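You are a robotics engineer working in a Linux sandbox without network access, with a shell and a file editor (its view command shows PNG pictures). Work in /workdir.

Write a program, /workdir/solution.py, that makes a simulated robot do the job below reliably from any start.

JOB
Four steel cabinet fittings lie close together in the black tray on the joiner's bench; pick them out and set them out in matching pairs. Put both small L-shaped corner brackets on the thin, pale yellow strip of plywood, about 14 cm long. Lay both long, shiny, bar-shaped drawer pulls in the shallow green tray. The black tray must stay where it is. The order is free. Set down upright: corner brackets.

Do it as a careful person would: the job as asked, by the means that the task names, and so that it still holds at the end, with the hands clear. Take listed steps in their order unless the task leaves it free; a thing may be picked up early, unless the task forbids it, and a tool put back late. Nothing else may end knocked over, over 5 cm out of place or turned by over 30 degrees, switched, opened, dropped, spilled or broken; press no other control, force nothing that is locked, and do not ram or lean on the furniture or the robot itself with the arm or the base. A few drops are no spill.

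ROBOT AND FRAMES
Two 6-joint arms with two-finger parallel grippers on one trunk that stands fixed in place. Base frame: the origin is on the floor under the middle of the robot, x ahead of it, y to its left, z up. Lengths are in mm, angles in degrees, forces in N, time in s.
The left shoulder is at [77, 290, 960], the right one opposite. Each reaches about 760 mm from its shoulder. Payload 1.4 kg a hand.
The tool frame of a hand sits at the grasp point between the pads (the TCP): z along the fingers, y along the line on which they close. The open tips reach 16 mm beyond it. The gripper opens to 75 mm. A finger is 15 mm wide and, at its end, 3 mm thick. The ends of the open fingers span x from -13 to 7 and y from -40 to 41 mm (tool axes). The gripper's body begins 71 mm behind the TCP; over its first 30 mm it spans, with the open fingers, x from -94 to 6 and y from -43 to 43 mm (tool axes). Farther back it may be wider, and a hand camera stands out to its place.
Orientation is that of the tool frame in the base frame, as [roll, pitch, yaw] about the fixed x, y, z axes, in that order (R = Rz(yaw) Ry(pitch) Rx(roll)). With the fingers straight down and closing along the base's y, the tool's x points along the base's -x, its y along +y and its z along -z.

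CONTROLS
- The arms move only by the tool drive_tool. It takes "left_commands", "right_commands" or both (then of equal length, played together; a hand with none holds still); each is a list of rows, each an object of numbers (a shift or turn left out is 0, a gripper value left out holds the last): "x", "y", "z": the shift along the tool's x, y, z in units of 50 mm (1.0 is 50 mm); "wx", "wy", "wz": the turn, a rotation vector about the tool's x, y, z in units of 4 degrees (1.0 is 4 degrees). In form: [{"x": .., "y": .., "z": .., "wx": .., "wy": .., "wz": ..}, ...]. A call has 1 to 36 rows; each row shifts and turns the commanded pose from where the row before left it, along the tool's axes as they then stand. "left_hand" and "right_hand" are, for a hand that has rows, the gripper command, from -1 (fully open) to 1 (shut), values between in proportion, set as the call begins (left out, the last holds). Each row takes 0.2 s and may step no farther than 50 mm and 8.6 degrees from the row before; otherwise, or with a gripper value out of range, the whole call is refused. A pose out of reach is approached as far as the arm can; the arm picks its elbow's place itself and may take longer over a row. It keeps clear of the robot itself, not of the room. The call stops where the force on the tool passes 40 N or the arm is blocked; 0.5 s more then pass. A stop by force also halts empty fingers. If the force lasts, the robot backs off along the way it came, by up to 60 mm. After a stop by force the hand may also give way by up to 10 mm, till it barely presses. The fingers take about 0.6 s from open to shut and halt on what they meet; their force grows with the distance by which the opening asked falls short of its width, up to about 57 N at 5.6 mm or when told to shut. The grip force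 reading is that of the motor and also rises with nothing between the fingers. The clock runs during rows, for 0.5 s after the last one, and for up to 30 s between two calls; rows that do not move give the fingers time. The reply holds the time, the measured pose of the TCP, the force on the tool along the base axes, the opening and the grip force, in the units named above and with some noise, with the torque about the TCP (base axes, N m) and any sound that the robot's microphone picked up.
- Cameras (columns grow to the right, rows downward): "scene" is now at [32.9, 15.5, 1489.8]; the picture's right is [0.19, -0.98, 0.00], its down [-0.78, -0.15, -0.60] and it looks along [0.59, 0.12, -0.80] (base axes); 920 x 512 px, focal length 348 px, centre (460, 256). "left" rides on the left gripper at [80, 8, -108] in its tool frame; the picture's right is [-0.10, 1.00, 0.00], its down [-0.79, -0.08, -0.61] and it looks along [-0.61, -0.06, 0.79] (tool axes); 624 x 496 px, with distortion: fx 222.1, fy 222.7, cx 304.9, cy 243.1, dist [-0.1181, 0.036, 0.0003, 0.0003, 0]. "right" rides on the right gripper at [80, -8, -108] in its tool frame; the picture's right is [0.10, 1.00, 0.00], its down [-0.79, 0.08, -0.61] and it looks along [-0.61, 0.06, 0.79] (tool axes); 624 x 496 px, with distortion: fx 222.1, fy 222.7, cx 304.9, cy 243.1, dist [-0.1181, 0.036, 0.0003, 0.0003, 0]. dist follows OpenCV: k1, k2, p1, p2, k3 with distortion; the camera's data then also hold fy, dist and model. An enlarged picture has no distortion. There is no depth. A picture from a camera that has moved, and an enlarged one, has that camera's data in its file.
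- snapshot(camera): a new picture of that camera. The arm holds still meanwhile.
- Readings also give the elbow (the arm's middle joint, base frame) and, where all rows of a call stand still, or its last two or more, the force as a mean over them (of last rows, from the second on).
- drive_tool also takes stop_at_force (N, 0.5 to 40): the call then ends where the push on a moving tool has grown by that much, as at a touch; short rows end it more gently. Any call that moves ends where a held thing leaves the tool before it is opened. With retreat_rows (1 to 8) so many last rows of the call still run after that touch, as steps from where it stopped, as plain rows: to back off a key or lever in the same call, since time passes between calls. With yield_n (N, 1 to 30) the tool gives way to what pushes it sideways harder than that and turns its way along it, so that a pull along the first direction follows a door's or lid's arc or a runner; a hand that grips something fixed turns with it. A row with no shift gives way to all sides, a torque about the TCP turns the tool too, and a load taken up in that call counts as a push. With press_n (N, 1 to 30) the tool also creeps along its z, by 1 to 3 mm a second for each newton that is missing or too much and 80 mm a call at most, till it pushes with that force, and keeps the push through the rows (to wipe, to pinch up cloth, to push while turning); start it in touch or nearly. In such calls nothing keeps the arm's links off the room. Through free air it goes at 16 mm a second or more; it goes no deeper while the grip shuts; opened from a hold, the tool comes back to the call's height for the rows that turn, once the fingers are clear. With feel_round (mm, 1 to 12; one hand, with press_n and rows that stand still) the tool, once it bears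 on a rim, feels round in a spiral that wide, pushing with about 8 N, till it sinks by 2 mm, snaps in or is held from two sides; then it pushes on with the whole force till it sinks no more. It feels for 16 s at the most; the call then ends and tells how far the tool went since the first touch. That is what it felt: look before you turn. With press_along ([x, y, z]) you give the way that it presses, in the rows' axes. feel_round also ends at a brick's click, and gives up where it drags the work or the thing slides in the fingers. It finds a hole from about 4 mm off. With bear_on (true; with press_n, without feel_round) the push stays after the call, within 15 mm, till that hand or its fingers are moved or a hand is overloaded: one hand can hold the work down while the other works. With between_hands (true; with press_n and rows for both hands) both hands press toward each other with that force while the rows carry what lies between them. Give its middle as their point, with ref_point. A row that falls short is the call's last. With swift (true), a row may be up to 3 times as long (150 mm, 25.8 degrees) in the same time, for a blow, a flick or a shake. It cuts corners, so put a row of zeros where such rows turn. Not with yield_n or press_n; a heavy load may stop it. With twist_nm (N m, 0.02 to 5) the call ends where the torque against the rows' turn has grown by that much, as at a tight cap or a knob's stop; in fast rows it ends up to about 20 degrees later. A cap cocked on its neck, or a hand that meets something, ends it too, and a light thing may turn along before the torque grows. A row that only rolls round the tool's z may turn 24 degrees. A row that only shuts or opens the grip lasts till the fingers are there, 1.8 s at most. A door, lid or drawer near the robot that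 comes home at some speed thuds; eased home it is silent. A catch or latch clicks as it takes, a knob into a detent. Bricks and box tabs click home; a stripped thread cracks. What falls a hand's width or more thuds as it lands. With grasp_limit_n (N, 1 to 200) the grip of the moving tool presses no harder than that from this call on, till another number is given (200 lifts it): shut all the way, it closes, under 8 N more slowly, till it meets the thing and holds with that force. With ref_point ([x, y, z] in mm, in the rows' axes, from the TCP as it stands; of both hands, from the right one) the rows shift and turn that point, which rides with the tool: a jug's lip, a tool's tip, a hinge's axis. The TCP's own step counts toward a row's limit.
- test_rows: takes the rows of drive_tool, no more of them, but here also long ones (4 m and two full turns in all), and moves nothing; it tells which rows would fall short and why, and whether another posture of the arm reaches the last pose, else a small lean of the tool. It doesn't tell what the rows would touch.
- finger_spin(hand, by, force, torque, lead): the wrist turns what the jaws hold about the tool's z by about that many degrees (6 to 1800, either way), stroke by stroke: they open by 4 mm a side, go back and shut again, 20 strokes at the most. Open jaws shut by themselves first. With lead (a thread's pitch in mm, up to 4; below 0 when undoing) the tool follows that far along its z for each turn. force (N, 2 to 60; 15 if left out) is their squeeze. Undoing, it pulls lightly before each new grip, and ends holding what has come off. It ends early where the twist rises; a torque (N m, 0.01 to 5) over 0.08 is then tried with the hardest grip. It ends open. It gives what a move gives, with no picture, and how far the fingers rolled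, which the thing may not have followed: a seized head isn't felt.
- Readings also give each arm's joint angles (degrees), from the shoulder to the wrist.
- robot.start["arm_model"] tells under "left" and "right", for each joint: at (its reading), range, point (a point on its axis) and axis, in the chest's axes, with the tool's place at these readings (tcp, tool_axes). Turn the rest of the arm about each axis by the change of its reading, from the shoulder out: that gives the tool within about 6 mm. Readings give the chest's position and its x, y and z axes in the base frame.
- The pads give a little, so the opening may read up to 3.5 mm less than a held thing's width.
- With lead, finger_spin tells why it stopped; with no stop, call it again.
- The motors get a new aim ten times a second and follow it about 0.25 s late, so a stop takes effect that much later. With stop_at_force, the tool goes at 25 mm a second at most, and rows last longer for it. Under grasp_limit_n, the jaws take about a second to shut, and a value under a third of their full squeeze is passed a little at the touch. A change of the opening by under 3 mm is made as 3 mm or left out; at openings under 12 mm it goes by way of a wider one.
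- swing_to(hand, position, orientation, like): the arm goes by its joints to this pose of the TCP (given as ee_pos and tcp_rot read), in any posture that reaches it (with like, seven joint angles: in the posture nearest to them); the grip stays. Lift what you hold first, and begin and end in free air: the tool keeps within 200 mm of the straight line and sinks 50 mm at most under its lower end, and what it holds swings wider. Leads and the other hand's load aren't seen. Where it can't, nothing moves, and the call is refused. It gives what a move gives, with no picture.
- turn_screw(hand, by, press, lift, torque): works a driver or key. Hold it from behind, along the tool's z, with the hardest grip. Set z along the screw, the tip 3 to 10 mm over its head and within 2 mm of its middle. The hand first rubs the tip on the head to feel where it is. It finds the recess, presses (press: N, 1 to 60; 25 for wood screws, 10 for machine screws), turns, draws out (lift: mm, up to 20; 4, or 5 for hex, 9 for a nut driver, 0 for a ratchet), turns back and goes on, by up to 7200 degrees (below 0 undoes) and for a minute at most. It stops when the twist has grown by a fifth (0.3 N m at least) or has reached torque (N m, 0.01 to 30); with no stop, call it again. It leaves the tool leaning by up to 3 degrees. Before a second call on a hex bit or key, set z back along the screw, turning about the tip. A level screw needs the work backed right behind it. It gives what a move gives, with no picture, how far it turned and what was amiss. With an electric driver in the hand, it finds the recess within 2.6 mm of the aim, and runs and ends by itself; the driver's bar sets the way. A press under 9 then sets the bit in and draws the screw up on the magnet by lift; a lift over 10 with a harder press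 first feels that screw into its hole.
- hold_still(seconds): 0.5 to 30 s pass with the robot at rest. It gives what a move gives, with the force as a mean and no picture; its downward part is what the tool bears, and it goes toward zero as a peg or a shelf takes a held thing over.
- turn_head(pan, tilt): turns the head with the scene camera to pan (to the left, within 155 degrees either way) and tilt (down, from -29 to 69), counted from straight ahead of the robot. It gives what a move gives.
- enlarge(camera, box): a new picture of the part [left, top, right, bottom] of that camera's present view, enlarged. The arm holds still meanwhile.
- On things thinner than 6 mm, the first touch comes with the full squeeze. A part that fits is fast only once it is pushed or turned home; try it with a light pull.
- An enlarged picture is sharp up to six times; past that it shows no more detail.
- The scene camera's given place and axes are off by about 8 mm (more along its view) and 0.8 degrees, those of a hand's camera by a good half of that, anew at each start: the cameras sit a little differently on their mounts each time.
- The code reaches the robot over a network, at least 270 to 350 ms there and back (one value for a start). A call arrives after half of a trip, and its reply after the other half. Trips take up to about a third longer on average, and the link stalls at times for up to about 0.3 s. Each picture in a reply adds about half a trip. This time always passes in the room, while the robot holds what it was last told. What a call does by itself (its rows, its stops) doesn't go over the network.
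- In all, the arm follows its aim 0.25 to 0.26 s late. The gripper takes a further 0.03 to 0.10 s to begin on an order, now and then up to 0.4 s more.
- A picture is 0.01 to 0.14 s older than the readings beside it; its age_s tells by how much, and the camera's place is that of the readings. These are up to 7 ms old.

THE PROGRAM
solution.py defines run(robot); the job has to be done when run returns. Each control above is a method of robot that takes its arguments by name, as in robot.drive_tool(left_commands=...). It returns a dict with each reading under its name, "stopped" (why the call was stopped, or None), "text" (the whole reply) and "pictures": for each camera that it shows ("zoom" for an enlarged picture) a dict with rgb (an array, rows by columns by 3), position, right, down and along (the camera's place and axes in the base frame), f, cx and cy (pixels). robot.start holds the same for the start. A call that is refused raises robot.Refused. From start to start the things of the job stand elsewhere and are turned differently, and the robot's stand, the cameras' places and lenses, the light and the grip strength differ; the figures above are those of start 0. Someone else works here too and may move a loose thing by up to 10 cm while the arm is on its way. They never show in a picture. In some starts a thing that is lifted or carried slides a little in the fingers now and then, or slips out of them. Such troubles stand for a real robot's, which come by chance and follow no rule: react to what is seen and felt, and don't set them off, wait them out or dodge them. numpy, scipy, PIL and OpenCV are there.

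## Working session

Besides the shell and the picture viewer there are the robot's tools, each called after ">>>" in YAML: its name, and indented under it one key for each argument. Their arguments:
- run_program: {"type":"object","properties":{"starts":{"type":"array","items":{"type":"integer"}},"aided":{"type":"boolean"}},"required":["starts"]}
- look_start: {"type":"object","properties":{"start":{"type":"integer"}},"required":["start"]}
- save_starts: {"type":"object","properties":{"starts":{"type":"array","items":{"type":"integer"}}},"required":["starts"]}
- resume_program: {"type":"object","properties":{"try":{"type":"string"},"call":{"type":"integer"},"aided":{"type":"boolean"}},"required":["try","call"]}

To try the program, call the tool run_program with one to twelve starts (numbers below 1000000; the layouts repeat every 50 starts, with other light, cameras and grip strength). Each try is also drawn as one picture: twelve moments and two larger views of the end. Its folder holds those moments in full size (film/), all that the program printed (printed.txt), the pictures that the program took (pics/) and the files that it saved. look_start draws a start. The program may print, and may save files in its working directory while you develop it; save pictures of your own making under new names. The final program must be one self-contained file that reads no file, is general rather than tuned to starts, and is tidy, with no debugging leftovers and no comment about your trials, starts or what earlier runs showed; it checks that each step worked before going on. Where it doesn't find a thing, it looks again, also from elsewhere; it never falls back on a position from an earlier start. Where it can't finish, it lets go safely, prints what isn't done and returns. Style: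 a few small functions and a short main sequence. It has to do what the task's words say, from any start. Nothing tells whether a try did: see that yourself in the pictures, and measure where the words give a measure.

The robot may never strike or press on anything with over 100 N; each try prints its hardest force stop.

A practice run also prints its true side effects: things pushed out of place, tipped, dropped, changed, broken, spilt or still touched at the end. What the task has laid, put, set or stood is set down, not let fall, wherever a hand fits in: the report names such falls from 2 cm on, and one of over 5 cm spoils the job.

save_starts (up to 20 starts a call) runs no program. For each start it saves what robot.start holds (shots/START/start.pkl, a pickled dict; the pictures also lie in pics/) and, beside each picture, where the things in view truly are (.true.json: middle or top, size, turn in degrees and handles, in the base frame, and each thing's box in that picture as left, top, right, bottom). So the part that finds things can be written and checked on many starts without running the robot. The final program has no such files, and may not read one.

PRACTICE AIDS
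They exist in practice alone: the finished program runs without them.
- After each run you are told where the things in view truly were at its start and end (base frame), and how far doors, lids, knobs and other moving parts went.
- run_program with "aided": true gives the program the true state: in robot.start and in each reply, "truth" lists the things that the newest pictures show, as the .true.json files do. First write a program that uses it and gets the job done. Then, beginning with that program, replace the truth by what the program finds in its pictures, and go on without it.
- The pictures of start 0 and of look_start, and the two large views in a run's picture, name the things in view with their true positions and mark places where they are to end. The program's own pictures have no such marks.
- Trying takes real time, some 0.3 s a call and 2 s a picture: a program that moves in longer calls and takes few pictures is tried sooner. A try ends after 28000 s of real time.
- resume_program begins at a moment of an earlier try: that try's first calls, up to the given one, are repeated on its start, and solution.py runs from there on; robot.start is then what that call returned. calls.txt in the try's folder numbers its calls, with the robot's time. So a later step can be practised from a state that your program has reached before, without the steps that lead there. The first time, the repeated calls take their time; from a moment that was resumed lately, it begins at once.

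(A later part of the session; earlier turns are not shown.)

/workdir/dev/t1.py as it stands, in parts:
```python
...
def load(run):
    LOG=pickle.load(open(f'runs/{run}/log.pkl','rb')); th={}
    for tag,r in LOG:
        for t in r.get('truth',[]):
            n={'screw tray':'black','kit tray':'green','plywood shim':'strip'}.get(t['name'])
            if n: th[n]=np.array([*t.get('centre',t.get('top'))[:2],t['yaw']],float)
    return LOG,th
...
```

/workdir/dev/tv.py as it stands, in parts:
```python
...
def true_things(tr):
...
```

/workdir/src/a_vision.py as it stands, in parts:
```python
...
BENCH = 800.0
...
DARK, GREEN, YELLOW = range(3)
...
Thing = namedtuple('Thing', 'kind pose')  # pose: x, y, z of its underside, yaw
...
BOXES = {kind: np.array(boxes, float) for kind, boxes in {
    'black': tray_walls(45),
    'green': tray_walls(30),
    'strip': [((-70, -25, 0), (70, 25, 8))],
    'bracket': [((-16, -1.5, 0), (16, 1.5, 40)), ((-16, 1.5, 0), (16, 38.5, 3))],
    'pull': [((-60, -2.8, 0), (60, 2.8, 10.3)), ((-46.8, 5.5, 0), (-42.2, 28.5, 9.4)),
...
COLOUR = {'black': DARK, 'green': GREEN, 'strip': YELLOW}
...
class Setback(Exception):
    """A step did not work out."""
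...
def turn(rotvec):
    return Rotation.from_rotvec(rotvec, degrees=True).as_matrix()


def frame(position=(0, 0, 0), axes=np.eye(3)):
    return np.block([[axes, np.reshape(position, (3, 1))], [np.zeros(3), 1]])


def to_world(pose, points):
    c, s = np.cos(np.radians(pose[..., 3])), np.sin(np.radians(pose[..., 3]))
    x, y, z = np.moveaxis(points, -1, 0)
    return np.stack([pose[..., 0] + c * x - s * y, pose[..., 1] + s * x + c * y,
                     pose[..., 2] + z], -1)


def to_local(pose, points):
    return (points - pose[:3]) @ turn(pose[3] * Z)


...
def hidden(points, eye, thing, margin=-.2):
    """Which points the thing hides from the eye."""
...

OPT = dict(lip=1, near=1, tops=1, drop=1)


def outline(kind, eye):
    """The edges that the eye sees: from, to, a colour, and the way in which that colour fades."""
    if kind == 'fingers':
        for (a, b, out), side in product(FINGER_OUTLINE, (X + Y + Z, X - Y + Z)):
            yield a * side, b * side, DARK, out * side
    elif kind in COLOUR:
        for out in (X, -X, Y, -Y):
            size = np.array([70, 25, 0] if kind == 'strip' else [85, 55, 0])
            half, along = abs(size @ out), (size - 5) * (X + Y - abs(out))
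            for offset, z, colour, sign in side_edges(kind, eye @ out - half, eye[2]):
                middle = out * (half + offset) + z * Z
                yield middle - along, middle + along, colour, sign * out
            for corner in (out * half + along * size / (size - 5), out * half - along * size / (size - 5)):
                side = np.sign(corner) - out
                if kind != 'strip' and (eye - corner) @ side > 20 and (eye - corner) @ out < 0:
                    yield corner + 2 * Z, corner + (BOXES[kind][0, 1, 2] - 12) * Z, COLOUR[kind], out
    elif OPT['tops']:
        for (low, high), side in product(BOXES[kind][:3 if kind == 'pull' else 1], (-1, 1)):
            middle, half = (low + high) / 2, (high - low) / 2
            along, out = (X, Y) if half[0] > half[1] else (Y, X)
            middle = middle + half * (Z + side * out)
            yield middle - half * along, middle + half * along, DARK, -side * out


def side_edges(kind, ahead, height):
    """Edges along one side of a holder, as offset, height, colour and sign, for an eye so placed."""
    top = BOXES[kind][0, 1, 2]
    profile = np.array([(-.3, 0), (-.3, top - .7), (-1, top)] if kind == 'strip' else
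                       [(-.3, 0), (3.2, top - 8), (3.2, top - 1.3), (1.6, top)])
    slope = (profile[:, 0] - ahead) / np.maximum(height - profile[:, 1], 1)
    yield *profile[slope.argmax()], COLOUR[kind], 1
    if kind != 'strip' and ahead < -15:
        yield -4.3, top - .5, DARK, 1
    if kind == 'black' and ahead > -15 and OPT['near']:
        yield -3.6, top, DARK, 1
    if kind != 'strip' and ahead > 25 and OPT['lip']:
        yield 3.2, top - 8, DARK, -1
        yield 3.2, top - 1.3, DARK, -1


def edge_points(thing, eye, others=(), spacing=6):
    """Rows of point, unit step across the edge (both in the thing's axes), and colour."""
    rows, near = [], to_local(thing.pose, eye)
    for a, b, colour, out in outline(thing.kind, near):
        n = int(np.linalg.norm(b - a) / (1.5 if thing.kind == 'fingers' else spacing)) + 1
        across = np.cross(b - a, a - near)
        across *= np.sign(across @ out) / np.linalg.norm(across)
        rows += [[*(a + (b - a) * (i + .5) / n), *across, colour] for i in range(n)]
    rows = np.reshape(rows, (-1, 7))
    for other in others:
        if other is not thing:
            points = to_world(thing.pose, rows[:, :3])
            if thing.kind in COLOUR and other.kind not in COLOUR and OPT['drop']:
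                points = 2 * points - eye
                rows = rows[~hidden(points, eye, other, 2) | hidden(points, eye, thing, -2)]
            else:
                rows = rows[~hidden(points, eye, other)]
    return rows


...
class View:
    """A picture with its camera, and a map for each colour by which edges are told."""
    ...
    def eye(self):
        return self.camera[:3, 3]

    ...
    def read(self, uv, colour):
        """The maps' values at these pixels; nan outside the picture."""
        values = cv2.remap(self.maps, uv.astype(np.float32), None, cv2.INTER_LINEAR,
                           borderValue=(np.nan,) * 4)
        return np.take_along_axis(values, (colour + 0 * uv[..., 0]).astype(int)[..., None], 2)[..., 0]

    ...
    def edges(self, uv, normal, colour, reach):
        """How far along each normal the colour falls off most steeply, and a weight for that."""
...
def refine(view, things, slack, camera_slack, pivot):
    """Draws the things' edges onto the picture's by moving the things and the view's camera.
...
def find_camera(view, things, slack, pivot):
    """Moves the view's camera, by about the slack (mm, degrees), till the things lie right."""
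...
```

```bash
cd /workdir && python3 - <<'E'
s=open('src/a_vision.py').read()
s=s.replace("OPT = dict(lip=1, near=1, tops=1, drop=1)\n\n\n","").replace("    elif OPT['tops']:","    else:").replace(" and OPT['near']","")
s=s.replace('''    if kind != 'strip' and ahead > 25 and OPT['lip']:
        yield 3.2, top - 8, DARK, -1
        yield 3.2, top - 1.3, DARK, -1
''','')
s=s.replace('''            points = to_world(thing.pose, rows[:, :3])
            if thing.kind in COLOUR and other.kind not in COLOUR and OPT['drop']:
                points = 2 * points - eye
                rows = rows[~hidden(points, eye, other, 2) | hidden(points, eye, thing, -2)]
            else:
                rows = rows[~hidden(points, eye, other)]
''','''            rows = rows[~hidden(to_world(thing.pose, rows[:, :3]), eye, other)]
''')
s=s.replace("(1.5 if thing.kind == 'fingers' else spacing)) + 1","spacing * {'fingers': 4, 'bracket': 2}.get(thing.kind, 1)) + 1")
open('src/a_vision.py','w').write(s)
E
cat > src/b_arm.py <<'E'
from a_vision import *  # DEV


# ---------------------------------------------------------------- arms

DOWN = np.diag([-1., 1., -1.])
PARKED = {'left': frame((300, 400, 1000), DOWN), 'right': frame((300, -400, 1000), DOWN)}
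GRIPPER_IN_PICTURE = np.array([(260, 200), (350, 200), (520, 496), (90, 496)])
LEAST_ELBOW = 28  # the arm is at full stretch not far below this


def raised(pose, height):
    return frame(height * Z) @ pose


def rows_between(start, goal, pace):
    """Rows for drive_tool along the straight way, at most pace mm each, and one to settle."""
    step = np.linalg.inv(start) @ goal
    shift, rotvec = step[:3, 3], Rotation.from_matrix(step[:3, :3]).as_rotvec(degrees=True)
    n = min(int(max(np.linalg.norm(shift) / pace, np.linalg.norm(rotvec) * 5 / pace)) + 1, 34)
    return [dict(zip(('x', 'y', 'z', 'wx', 'wy', 'wz'),
                     [*(shift @ turn(rotvec * i / n) / n / 50).tolist(), *(rotvec / n / 4).tolist()]))
            for i in range(n)] + [{}]


class Arm:
    """One arm, commanded in the frame of the map. Its readings are corrected by looking."""

    def __init__(self, robot, side):
        self.robot, self.side, self.reply = robot, side, robot.start
        self.fix = np.eye(4)  # from the tool as it is read to the tool as it is
        self.mount = np.linalg.inv(self.reading) @ View(robot.start['pictures'][side]).camera
        self.lens = None  # the hand camera's true mount, once it is measured
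        self.located = False

    @property
    def reading(self):
        axes = Rotation.from_euler('xyz', self.reply[self.side + '_tcp_rot'], degrees=True)
        return frame(self.reply[self.side + '_ee_pos'], axes.as_matrix())

    @property
    def pose(self):
        return self.reading @ self.fix

    @property
    def opening(self):
        return self.reply[self.side + '_grip_width']

    def elbow_angles(self, poses):
        """The elbow's angle at each of the poses; nan where the arm does not reach."""
        model = self.robot.start['arm_model'][self.side]
        chest = frame(self.reply['chest position'], np.transpose(self.reply['chest axes']))
        goals = np.linalg.inv(chest) @ poses @ np.linalg.inv(self.fix)
        at, axis, point, limits = (np.delete(model[key], 2, 0) for key in ('at', 'axis', 'point', 'range'))
        low, high = limits[:, 0] + 5, limits[:, 1] - 5
        low[2] = LEAST_ELBOW
        angles = np.tile([15., 45, 60, 50, 90, 0], (len(poses), 1))
        for _ in range(30):
            axes, origin, joints = np.eye(3), np.zeros((len(poses), 3)), []
            for j in range(6):
                a, o = axes @ axis[j] + 0 * origin, axes @ point[j] + origin
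                swing = turn(a * (angles[:, j] - at[j])[:, None])
                axes, origin = swing @ axes, np.einsum('nij,nj->ni', swing, origin - o) + o
                joints.append((a, o))
            tcp, tool = axes @ model['tcp'] + origin, np.transpose(model['tool_axes'])
            twist = Rotation.from_matrix(goals[:, :3, :3] @ (axes @ tool).transpose(0, 2, 1))
            miss = np.c_[goals[:, :3, 3] - tcp, 200 * twist.as_rotvec()]
            slope = np.stack([np.c_[np.cross(a, tcp - o), 200 * a] for a, o in joints], 1)
            step = np.linalg.solve(slope @ slope.transpose(0, 2, 1) + 50 * np.eye(6), slope @ miss[..., None])
            angles = (angles + np.degrees(step[..., 0]).clip(-20, 20)).clip(low, high)
        return np.where(abs(miss).max(1) < 1, angles[:, 2], np.nan)

    def command(self, rows, **options):
        try:
            self.reply = self.robot.drive_tool(**{self.side + '_commands': rows}, **options)
        except self.robot.Refused as refusal:
            raise Setback(f'a move was refused: {refusal}') from refusal
        return self.reply['stopped']

    def drive(self, pose, pace=35, **options):
        """One straight move; tells why it was stopped, if it was."""
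        return self.command(rows_between(self.reading, pose @ np.linalg.inv(self.fix), pace), **options)

    def move(self, pose, pace=35, within=(25, 25, 25)):
        """Goes to the pose, and makes up for friction till the tool is that near (x, y, z)."""
        for _ in range(6):
            stopped = self.drive(pose, pace)
            if stopped:
                raise Setback(f'the {self.side} arm was stopped: {stopped}')
            if (abs(self.pose - pose)[:3, 3] < within).all():
                break

    def grip(self, opening):
        self.command([{}] * 5, **{self.side + '_hand': float(1 - opening / 37.5)})

    def measure_lens(self):
        """Finds the hand camera's true mount from where it sees the open fingers."""
        view = View(self.robot.enlarge(camera=self.side, box=[210, 160, 400, 310])['pictures']['zoom'])
        view.camera = np.linalg.inv(self.reading) @ view.camera
        fingers = [Thing('fingers', np.zeros(4))]
        find_camera(view, fingers, (5, .15), view.eye)
        if refine(view, fingers, (0, 0), (5, .15), view.eye)[1][0] > .7:
            self.lens = frame(view.eye, self.mount[:3, :3])

    def look(self, things, focus):
        """Corrects the readings by the hand camera; gives the share found of each thing's edges."""
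        picture = self.robot.snapshot(camera=self.side)['pictures'][self.side]
        view = View(picture, GRIPPER_IN_PICTURE)
        view.camera, pivot = self.pose @ self.lens, self.pose[:3, 3]
        for slack in ((7, 2), (4, 1)) if self.located else ((12, 3), (5, 1.5)):
            find_camera(view, things, slack, pivot)
        trust = [np.hypot(*(thing.pose[:2] - focus[:2])) / 120 + .4 for thing in things]
        shares = refine(view, things, np.outer(trust, (1, .4)), (4, 1.5), pivot)[1]
        self.fix = np.linalg.inv(self.reading) @ view.camera @ np.linalg.inv(self.lens)
        self.located = True
        return shares


# ---------------------------------------------------------------- planning

GOAL = {'bracket': 'strip', 'pull': 'green'}
OPENING = {'bracket': 22, 'pull': 26}  # to go down on it; it is let go with 5 mm less
LIFT = 62

Plan = namedtuple('Plan', 'cost arm fitting pick hold')


def hand_points(opening):
    """Points on the outside of the fingers, the gripper's body and its camera (tool axes)."""
    z = np.arange(16, -56, -4.)
    flank = opening / 2 + np.interp(z, (-55, -22, 16), (22, 10, 3))
    fingers = [np.c_[x + 0 * z, side * y + 0 * z, z] for side in (-1, 1)
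               for x, y in ((7, flank), (7, opening / 2), (z - 20, opening / 2 + 3))]
    rest = [*product((6, 30), (-43, 0, 43), (-101,)), *product((6,), (-43, 0, 43), (-71,)),
            *product((50, 70, 92), (-20, 0, 20), (-96, -120))]
    return np.vstack([*fingers, rest])


def clearance(poses, points, things):
    """For each pose, how near the points that ride on it come to the things."""
    world = points @ poses[:, :3, :3].transpose(0, 2, 1) + poses[:, None, :3, 3]
    least = np.where(points[:, 2] < -60, world[..., 2] - BENCH - 8, 99).min(1)
    for thing in things:
        local = to_local(thing.pose, world)
        for low, high in BOXES[thing.kind] if thing.kind != 'strip' else ():
            gap = np.linalg.norm(np.maximum(np.maximum(low - local, local - high), 0), axis=2)
            least = np.minimum(least, gap.min(1))
    return least


def frame_of(pose):
    return frame(pose[:3], turn(pose[3] * Z))


def grasps(kind):
    """Ways to pinch a fitting: cost, the tool as it takes it, and the tool as it holds it.

    The tool tilts forward along the pinched part. To reach farther it may also lean across a
    bracket, which then swings into line with the pads.
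    """
    bracket = kind == 'bracket'
    tilts, leans, shifts = ((range(15, 41, 5), range(-30, 31, 5), (3, 6)) if bracket
                            else (range(10, 51, 4), (0,), (0, -12)))
    for flip, tilt, lean, shift in product((0, 180), tilts, leans, shifts):
        low_corner = frame((shift - 4, 0, 20 if bracket else .5), turn(-tilt * Y) @ DOWN)
        hold = frame(axes=turn(flip * Z)) @ low_corner @ frame((-7, 0, -16))
        swing = frame(30 * Z, turn(lean * X)) @ frame(-30 * Z)
        yield abs(tilt - 27) / 8 + abs(lean) / 4 + abs(shift) / 12, swing @ hold, hold


def resting_places(kind, things):
    """Free poses for a fitting on its holder, each with a cost."""
    holder = next(thing for thing in things if thing.kind == GOAL[kind])
    if kind == 'bracket':
        spots = [(1.5 * (yaw % 180 == 0), (x, 0, 8) - 18.5 * turn(yaw * Z) @ Y, yaw)
                 for x, yaw in product((-33, 33), range(0, 360, 90))]
    else:
        spots = [(abs(x) / 6, turn(yaw * Z) @ (x, y, 4), yaw)
                 for x, y, yaw in product((-12, 0, 12), (-29, 13.5), (0, 180))]
    corners = np.array([p for box in BOXES[kind] for p in product(*np.linspace(*box, 4).T)])
    others = [thing for thing in things if thing.kind in GOAL]
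    for cost, point, yaw in spots:
        pose = np.r_[to_world(holder.pose, point), holder.pose[3] + yaw]
        if clearance(frame_of(pose)[None], corners, others)[0] > 4:
            yield cost, pose


def strain(arm, poses, opening, things):
    """What it costs to go down to each pose: more when stretched or close to things, inf if barred."""
    elbow = np.minimum(arm.elbow_angles(poses), arm.elbow_angles(raised(poses, LIFT)))
    room = clearance(poses, hand_points(opening), things)
    cost = np.maximum(50 - elbow, 0) / 5 + np.maximum(8 - room, 0) ** 2 / 6
    return np.where(np.isfinite(elbow) & (room > 1), cost, np.inf)


def best_places(arm, kind, holds, things):
    """For each hold, the cost of the best place to set the fitting down, and the tool's pose there."""
    places = list(resting_places(kind, things))
    if not places:
        raise Setback(f'no room is left for a {kind}')
    poses = np.array([frame_of(pose) @ holds for _, pose in places])
    costs = strain(arm, poses.reshape(-1, 4, 4), OPENING[kind] - 5, things).reshape(len(places), -1)
    costs += [[cost] for cost, _ in places]
    return costs.min(0), poses[costs.argmin(0), range(len(holds))]


def plan_for(arm, fitting, things):
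    """The arm's best way to take the fitting so that it can also set it down."""
    others = [thing for thing in things if thing is not fitting]
    costs, picks, holds = map(np.array, zip(*grasps(fitting.kind)))
    picks = frame_of(fitting.pose) @ picks
    unique, index = np.unique(holds, axis=0, return_inverse=True)
    costs = costs + strain(arm, picks, OPENING[fitting.kind], others)
    if np.isfinite(costs).any():
        costs += best_places(arm, fitting.kind, unique, others)[0][index.ravel()]
    best = costs.argmin()
    return Plan(costs[best], arm, fitting, picks[best], holds[best])
E
cat > dev/t5.py <<'E'
from tv import *
from b_arm import *
import json
np.set_printoptions(precision=0)
class R: pass
def desc(T):
    z=T[:3,2]; return '%3.0f'%np.degrees(np.arccos(-z[2]))
for s in range(int(sys.argv[1]),50,2):
    r=R(); r.start=pickle.load(open(f'shots/{s}/start.pkl','rb'))
    tr=[]
    import glob
    for f in glob.glob(f'shots/{s}/pics/*.true.json')+glob.glob(f'shots/{s}/*.true.json'):
        j=json.load(open(f)); tr+=j if isinstance(j,list) else next(v for v in j.values() if isinstance(v,list))
    T={t.kind:t for t in true_things(tr)}
    if 'black' not in T:
        x=sorted({tuple(t.pose) for t in true_things(tr) if t.kind=='bracket'})[0]; T['black']=Thing('black',np.array([x[0]+62.5,x[1]+33,800,0]))
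    if len([k for k in T if k in COLOUR])<3: print(s,'missing'); continue
    b=T['black'].pose
    th=[T[k] for k in COLOUR]; todo=[Thing(k,b+d) for k,d in (('bracket',[-62.5,-33,4,-90]),('bracket',[-2.5,-33,4,-90]),('pull',[-10,-11.5,4,0]),('pull',[-5,22.5,4,0]))]
    names={id(t):n for t,n in zip(todo,('nb','fb','p1','p2'))}
    arms=[Arm(r,h) for h in ('left','right')]; out=f'{s:2d} {b[:2]} '; t0=time.time()
    while todo:
        p=min((plan_for(a,f,th+todo) for a in arms for f in todo),key=lambda p:p.cost)
        if not np.isfinite(p.cost): out+=' STUCK'; break
        todo=[t for t in todo if t is not p.fitting]
        c,P=best_places(p.arm,p.fitting.kind,p.hold[None],th+todo); W=P[0]@np.linalg.inv(p.hold)
        lean=np.degrees(np.arcsin(abs(p.pick[2,1])))
        out+='| %s%s c%4.1f t%s l%2.0f r%2.0f/%2.0f e%3.0f/%3.0f'%(p.arm.side[0],names[id(p.fitting)],p.cost,desc(p.hold),lean,clearance(p.pick[None],hand_points(OPENING[p.fitting.kind]),th+todo)[0],clearance(P,hand_points(OPENING[p.fitting.kind]-5),th+todo)[0],p.arm.elbow_angles(raised(p.pick[None],LIFT))[0],p.arm.elbow_angles(raised(P,LIFT))[0])
        th=th+[Thing(p.fitting.kind,np.r_[W[:3,3],np.degrees(np.arctan2(W[1,0],W[0,0]))])]
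    print(out,'%.0fs'%(time.time()-t0))
E
export OMP_NUM_THREADS=1; python3 dev/t5.py 0 > /tmp/o1 2>&1 & python3 dev/t5.py 1 > /tmp/o2 2>&1; wait; cat /tmp/o1 /tmp/o2 | sort -n | cut -c1-190 | head -52
```

```text
 0 [590.  40.] | lp1 c 7.7 t 46 l 0 r 2/13 e 73/ 95| rfb c 9.8 t 20 l30 r 6/96 e 51/ 55| lp2 c14.1 t 30 l 0 r 1/ 2 e 50/ 66 STUCK 5s
 1 [540. -10.] | rfb c 3.4 t 25 l10 r 7/81 e 51/ 72| lp1 c 1.1 t 34 l 0 r 7/17 e 52/ 86| lp2 c12.1 t 26 l 0 r 2/ 2 e 49/ 69| rnb c12.8 t 35 l10 r 1/36 e 50/ 45 5s
 2 [540.  40.] | lfb c 4.6 t 40 l 5 r 8/38 e 51/ 78| lp1 c 0.1 t 26 l 0 r 8/17 e 51/ 90| lp2 c10.8 t 26 l 0 r 2/ 2 e 59/ 86| rnb c14.7 t 35 l10 r 1/15 e 35/ 93 5s
 3 [540.  40.] | lfb c 3.1 t 40 l 5 r 8/14 e 51/ 61| lp1 c 0.1 t 26 l 0 r 8/17 e 51/ 92| lp2 c10.8 t 26 l 0 r 2/ 2 e 59/ 87| lnb c13.2 t 35 l10 r 1/48 e 41/ 75 5s
 4 [490.  90.] | lfb c 1.7 t 35 l 0 r 6/26 e 68/ 76| lp1 c 0.1 t 26 l 0 r 8/17 e 83/ 98| lp2 c 9.3 t 10 l 0 r 4/ 3 e 59/ 69| rnb c11.7 t 35 l10 r 1/23 e 53/101 5s
 5 [540.  40.] | lp2 c 5.5 t 26 l 0 r 2/17 e 59/ 89| rfb c 5.5 t 25 l15 r 6/86 e 48/ 75| lp1 c 5.5 t 26 l 0 r 8/ 2 e 51/ 84| rnb c14.7 t 35 l10 r 1/11 e 35/ 60 5s
 6 [540.  90.] | lfb c 4.1 t 40 l 0 r 9/51 e 47/ 62| lp1 c 0.1 t 26 l 0 r 8/17 e 66/ 95| lp2 c10.7 t 18 l 0 r 3/ 3 e 52/ 80 STUCK 5s
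 7 [540.  40.] | lp2 c 5.5 t 26 l 0 r 2/17 e 59/ 79| rfb c 5.5 t 25 l15 r 6/86 e 48/ 68| lp1 c 5.5 t 26 l 0 r 8/ 2 e 51/ 73| rnb c16.2 t 35 l10 r 1/45 e 35/ 67 5s
 8 [540.  90.] | lfb c 4.1 t 40 l 0 r 9/15 e 46/ 72| lp1 c 0.1 t 26 l 0 r 8/17 e 65/ 83| lp2 c10.7 t 18 l 0 r 3/ 3 e 52/ 63| lnb c17.0 t 40 l15 r 1/22 e 48/ 39 5s
 9 [540.  40.] | lp2 c 5.5 t 26 l 0 r 2/17 e 59/ 79| rfb c 5.5 t 25 l15 r 6/86 e 49/ 52| lp1 c 5.5 t 26 l 0 r 8/ 2 e 51/ 73| rnb c14.7 t 35 l10 r 1/23 e 35/ 84 5s
10 [490.  40.] | rfb c 2.0 t 25 l 5 r 8/86 e 51/ 94| lp1 c 0.1 t 26 l 0 r 8/17 e 72/ 78| rnb c10.0 t 25 l10 r 1/23 e 50/ 75| lp2 c10.7 t 18 l 0 r 3/ 3 e 64/ 55 6s
11 [590.  40.] | lp1 c 7.7 t 46 l 0 r 2/13 e 73/ 95| rfb c 9.8 t 20 l30 r 6/96 e 51/ 67| lp2 c14.1 t 30 l 0 r 1/ 2 e 50/ 66 STUCK 4s
12 [490.  40.] | rfb c 2.0 t 25 l 5 r 8/22 e 51/ 67| lp1 c 0.1 t 26 l 0 r 8/17 e 72/ 95| lp2 c 9.9 t 14 l 0 r 3/ 3 e 55/ 70| rnb c10.0 t 25 l10 r 1/23 e 50/ 79 6s
13 [490. -10.] | rfb c 0.8 t 25 l 0 r 8/86 e 54/114| lp1 c 0.1 t 26 l 0 r 8/17 e 56/ 88| rnb c10.0 t 25 l10 r 1/37 e 63/111| lp2 c10.8 t 26 l 0 r 2/ 2 e 66/ 81 6s
14 [540.  40.] | lp2 c 5.5 t 26 l 0 r 2/17 e 59/ 79| rfb c 5.5 t 25 l15 r 6/86 e 49/ 80| lp1 c 5.5 t 26 l 0 r 8/ 2 e 51/ 73| rnb c14.7 t 35 l10 r 1/23 e 35/ 68 5s
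15 [540. -10.] | rfb c 3.4 t 25 l10 r 7/64 e 51/ 78| lp1 c 1.1 t 34 l 0 r 7/17 e 52/ 86| rnb c11.8 t 35 l10 r 1/23 e 50/100| lp2 c12.1 t 26 l 0 r 2/ 2 e 49/ 69 6s
16 [540.  40.] | lfb c 4.6 t 40 l 5 r 8/51 e 51/ 69| lp1 c 0.1 t 26 l 0 r 8/17 e 51/ 79| lp2 c10.8 t 26 l 0 r 2/ 2 e 59/ 73| rnb c14.7 t 35 l10 r 1/15 e 35/ 89 6s
17 [590.  90.] | lp2 c 6.5 t 26 l 0 r 2/17 e 52/ 67| rfb c16.4 t 25 l30 r 2/86 e 38/ 49| lp1 c 5.8 t 30 l 0 r 7/ 2 e 51/ 67 STUCK 5s
18 [540.  40.] | lp2 c 5.5 t 26 l 0 r 2/17 e 59/ 79| rfb c 5.5 t 25 l15 r 6/86 e 49/ 50| lp1 c 5.5 t 26 l 0 r 8/ 2 e 51/ 73| rnb c14.7 t 35 l10 r 1/47 e 35/ 86 6s
19 [490.  90.] | lfb c 1.7 t 35 l 0 r 6/63 e 68/ 91| lp1 c 0.1 t 26 l 0 r 8/17 e 83/ 99| lp2 c 9.3 t 10 l 0 r 4/ 3 e 59/ 69| lnb c10.0 t 25 l10 r 1/48 e 66/ 77 5s
20 [490.  90.] | rfb c 4.6 t 25 l10 r 7/86 e 44/ 67| lp1 c 0.1 t 26 l 0 r 8/17 e 83/ 99| lp2 c 9.3 t 10 l 0 r 4/ 3 e 59/ 69| rnb c11.7 t 35 l10 r 1/47 e 53/ 53 6s
21 [590.  40.] | lp1 c 7.7 t 46 l 0 r 2/13 e 73/ 95| rfb c 9.8 t 20 l30 r 6/96 e 51/ 52| lp2 c14.1 t 30 l 0 r 1/ 2 e 50/ 66 STUCK 5s
22 [490.  40.] | lfb c 1.7 t 35 l 0 r 6/26 e 60/ 54| lp1 c 0.1 t 26 l 0 r 8/17 e 72/ 95| lp2 c 9.9 t 14 l 0 r 3/ 3 e 55/ 70| rnb c10.0 t 25 l10 r 1/23 e 50/ 71 6s
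23 [540.  90.] | lp2 c 5.5 t 26 l 0 r 2/17 e 71/ 83| lfb c 5.8 t 40 l 0 r 9/16 e 47/ 41| lp1 c 5.5 t 26 l 0 r 8/ 2 e 66/ 80 STUCK 5s
24 [540.  40.] | lp2 c 5.5 t 26 l 0 r 2/17 e 59/ 79| rfb c 6.3 t 25 l15 r 6/66 e 49/ 46| lp1 c 5.5 t 26 l 0 r 8/ 2 e 51/ 73| rnb c16.2 t 35 l10 r 1/28 e 35/ 69 6s
25 [540.  40.] | lp2 c 5.5 t 26 l 0 r 2/17 e 59/ 79| rfb c 5.5 t 25 l15 r 6/86 e 49/ 64| lp1 c 5.5 t 26 l 0 r 8/ 2 e 51/ 73| rnb c14.7 t 35 l10 r 1/30 e 35/ 58 6s
26 [540.  40.] | lp2 c 5.5 t 26 l 0 r 2/17 e 59/ 64| rfb c12.9 t 35 l 5 r 3/42 e 36/ 35| lp1 c 5.5 t 26 l 0 r 8/ 2 e 51/ 58 STUCK 6s
27 [490. -10.] | rfb c 0.8 t 25 l 0 r 8/86 e 54/ 79| lp1 c 0.1 t 26 l 0 r 8/17 e 56/ 87| rnb c10.0 t 25 l10 r 1/48 e 63/100| lp2 c10.8 t 26 l 0 r 2/ 2 e 66/ 80 6s
28 [490.  40.] | rfb c 2.0 t 25 l 5 r 8/86 e 51/ 94| lp1 c 0.1 t 26 l 0 r 8/17 e 72/ 95| lp2 c 9.9 t 14 l 0 r 3/ 3 e 56/ 70| rnb c10.0 t 25 l10 r 1/23 e 50/ 71 6s
29 [540.  40.] | lfb c 4.6 t 40 l 5 r 8/51 e 51/ 64| lp1 c 0.1 t 26 l 0 r 8/17 e 51/ 71| lp2 c10.8 t 26 l 0 r 2/ 2 e 59/ 68| rnb c14.7 t 35 l10 r 1/15 e 35/111 5s
30 [490.  40.] | rfb c 2.0 t 25 l 5 r 8/86 e 51/ 77| lp1 c 0.1 t 26 l 0 r 8/17 e 72/ 90| lp2 c 9.9 t 14 l 0 r 3/ 3 e 55/ 64| rnb c11.4 t 30 l10 r 1/48 e 59/ 45 6s
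31 [590.  90.] | lfb c 5.6 t 40 l15 r 8/51 e 55/ 71| lp1 c 0.4 t 30 l 0 r 7/17 e 51/ 71| lp2 c11.8 t 26 l 0 r 2/ 2 e 53/ 64 STUCK 5s
32 [540. -10.] | rfb c 3.4 t 25 l10 r 7/86 e 51/103| lp1 c 1.1 t 34 l 0 r 7/17 e 52/ 86| rnb c11.8 t 35 l10 r 1/47 e 50/120| lp2 c12.1 t 26 l 0 r 2/ 2 e 49/ 69 5s
33 [540.  90.] | lp2 c 5.5 t 26 l 0 r 2/17 e 70/ 83| rfb c10.5 t 25 l20 r 5/86 e 42/ 50| lp1 c 5.5 t 26 l 0 r 8/ 2 e 65/ 79 STUCK 4s
34 [590.  90.] | lfb c 5.6 t 40 l15 r 8/22 e 54/ 70| lp1 c 0.4 t 30 l 0 r 7/17 e 51/ 71| lp2 c11.8 t 26 l 0 r 2/ 2 e 52/ 64 STUCK 5s
35 [490.  40.] | rfb c 2.0 t 25 l 5 r 8/86 e 51/ 90| lp1 c 0.1 t 26 l 0 r 8/17 e 72/ 95| lp2 c 9.9 t 14 l 0 r 3/ 3 e 55/ 70| rnb c10.0 t 25 l10 r 1/23 e 50/ 87 6s
36 [590. -10.] | rfb c 7.7 t 25 l20 r 5/86 e 48/ 71| lp1 c 6.7 t 46 l 0 r 4/13 e 57/ 39 STUCK 4s
37 [490. -10.] | rfb c 0.8 t 25 l 0 r 8/57 e 54/114| lp1 c 0.1 t 26 l 0 r 8/17 e 56/ 89| rnb c10.0 t 25 l10 r 1/35 e 63/100| lp2 c10.8 t 26 l 0 r 2/ 2 e 66/ 82 6s
38 [540. -10.] | rfb c 3.4 t 25 l10 r 7/53 e 51/107| lp1 c 1.1 t 34 l 0 r 7/17 e 52/101| rnb c11.8 t 35 l10 r 1/47 e 50/113| lp2 c12.1 t 26 l 0 r 2/ 2 e 49/ 88 6s
39 [490.  90.] | lfb c 1.7 t 35 l 0 r 6/30 e 68/112| lp1 c 0.1 t 26 l 0 r 8/17 e 83/120| lp2 c 9.3 t 10 l 0 r 4/ 3 e 59/ 97| lnb c10.0 t 25 l10 r 1/48 e 66/ 87 5s
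40 [540.  90.] | lfb c 2.6 t 40 l 0 r 9/17 e 46/ 52| lp1 c 0.1 t 26 l 0 r 8/17 e 65/ 64| lp2 c10.8 t 26 l 0 r 2/ 2 e 70/ 63 STUCK 5s
41 [540.  40.] | lp2 c 5.5 t 26 l 0 r 2/17 e 59/ 50| rfb c 7.0 t 25 l15 r 6/86 e 49/ 53| lp1 c 5.8 t 30 l 0 r 7/ 2 e 61/ 54| rnb c16.3 t 35 l10 r 1/32 e 35/ 49 6s
42 [540. -10.] | rfb c 3.4 t 25 l10 r 7/83 e 50/ 60| lp1 c 1.1 t 34 l 0 r 7/17 e 52/ 86| rnb c11.9 t 35 l10 r 1/27 e 49/ 85| lp2 c12.1 t 26 l 0 r 2/ 2 e 49/ 69 6s
43 [590.  40.] | lp1 c 7.7 t 46 l 0 r 2/13 e 73/ 95| rfb c 9.8 t 20 l30 r 6/96 e 51/ 80| lp2 c14.1 t 30 l 0 r 1/ 2 e 50/ 66 STUCK 5s
44 [490.  90.] | lfb c 3.2 t 35 l 0 r 6/63 e 68/ 59| lp1 c 0.1 t 26 l 0 r 8/17 e 83/ 88| lp2 c 9.3 t 10 l 0 r 4/ 3 e 59/ 51| rnb c11.7 t 35 l10 r 1/15 e 53/103 6s
45 [590.  90.] | lp2 c 6.5 t 26 l 0 r 2/17 e 53/ 87| lfb c 7.1 t 40 l15 r 8/51 e 54/ 68| lp1 c 5.8 t 30 l 0 r 7/ 2 e 51/ 85 STUCK 5s
46 [540.  40.] | lfb c 3.3 t 40 l 5 r 8/16 e 51/ 49| lp1 c 0.1 t 26 l 0 r 8/17 e 51/ 72| lp2 c10.8 t 26 l 0 r 2/ 2 e 59/ 65| rnb c14.7 t 35 l10 r 1/23 e 35/ 80 6s
47 [590.  90.] | lfb c 5.6 t 40 l15 r 8/51 e 54/ 71| lp1 c 1.8 t 38 l 0 r 6/16 e 69/ 58| lp2 c17.7 t 30 l 0 r 1/ 2 e 63/ 42 STUCK 5s
48 [540.  40.] | lfb c 4.6 t 40 l 5 r 8/37 e 51/ 68| lp1 c 0.1 t 26 l 0 r 8/17 e 51/ 75| lp2 c10.8 t 26 l 0 r 2/ 2 e 59/ 69| rnb c14.7 t 35 l10 r 1/15 e 35/ 98 5s
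49 [540.  40.] | lp2 c 5.5 t 26 l 0 r 2/17 e 59/ 79| rfb c 7.5 t 30 l10 r 4/73 e 43/ 48| lp1 c 5.5 t 26 l 0 r 8/ 2 e 51/ 73 STUCK 6s
```

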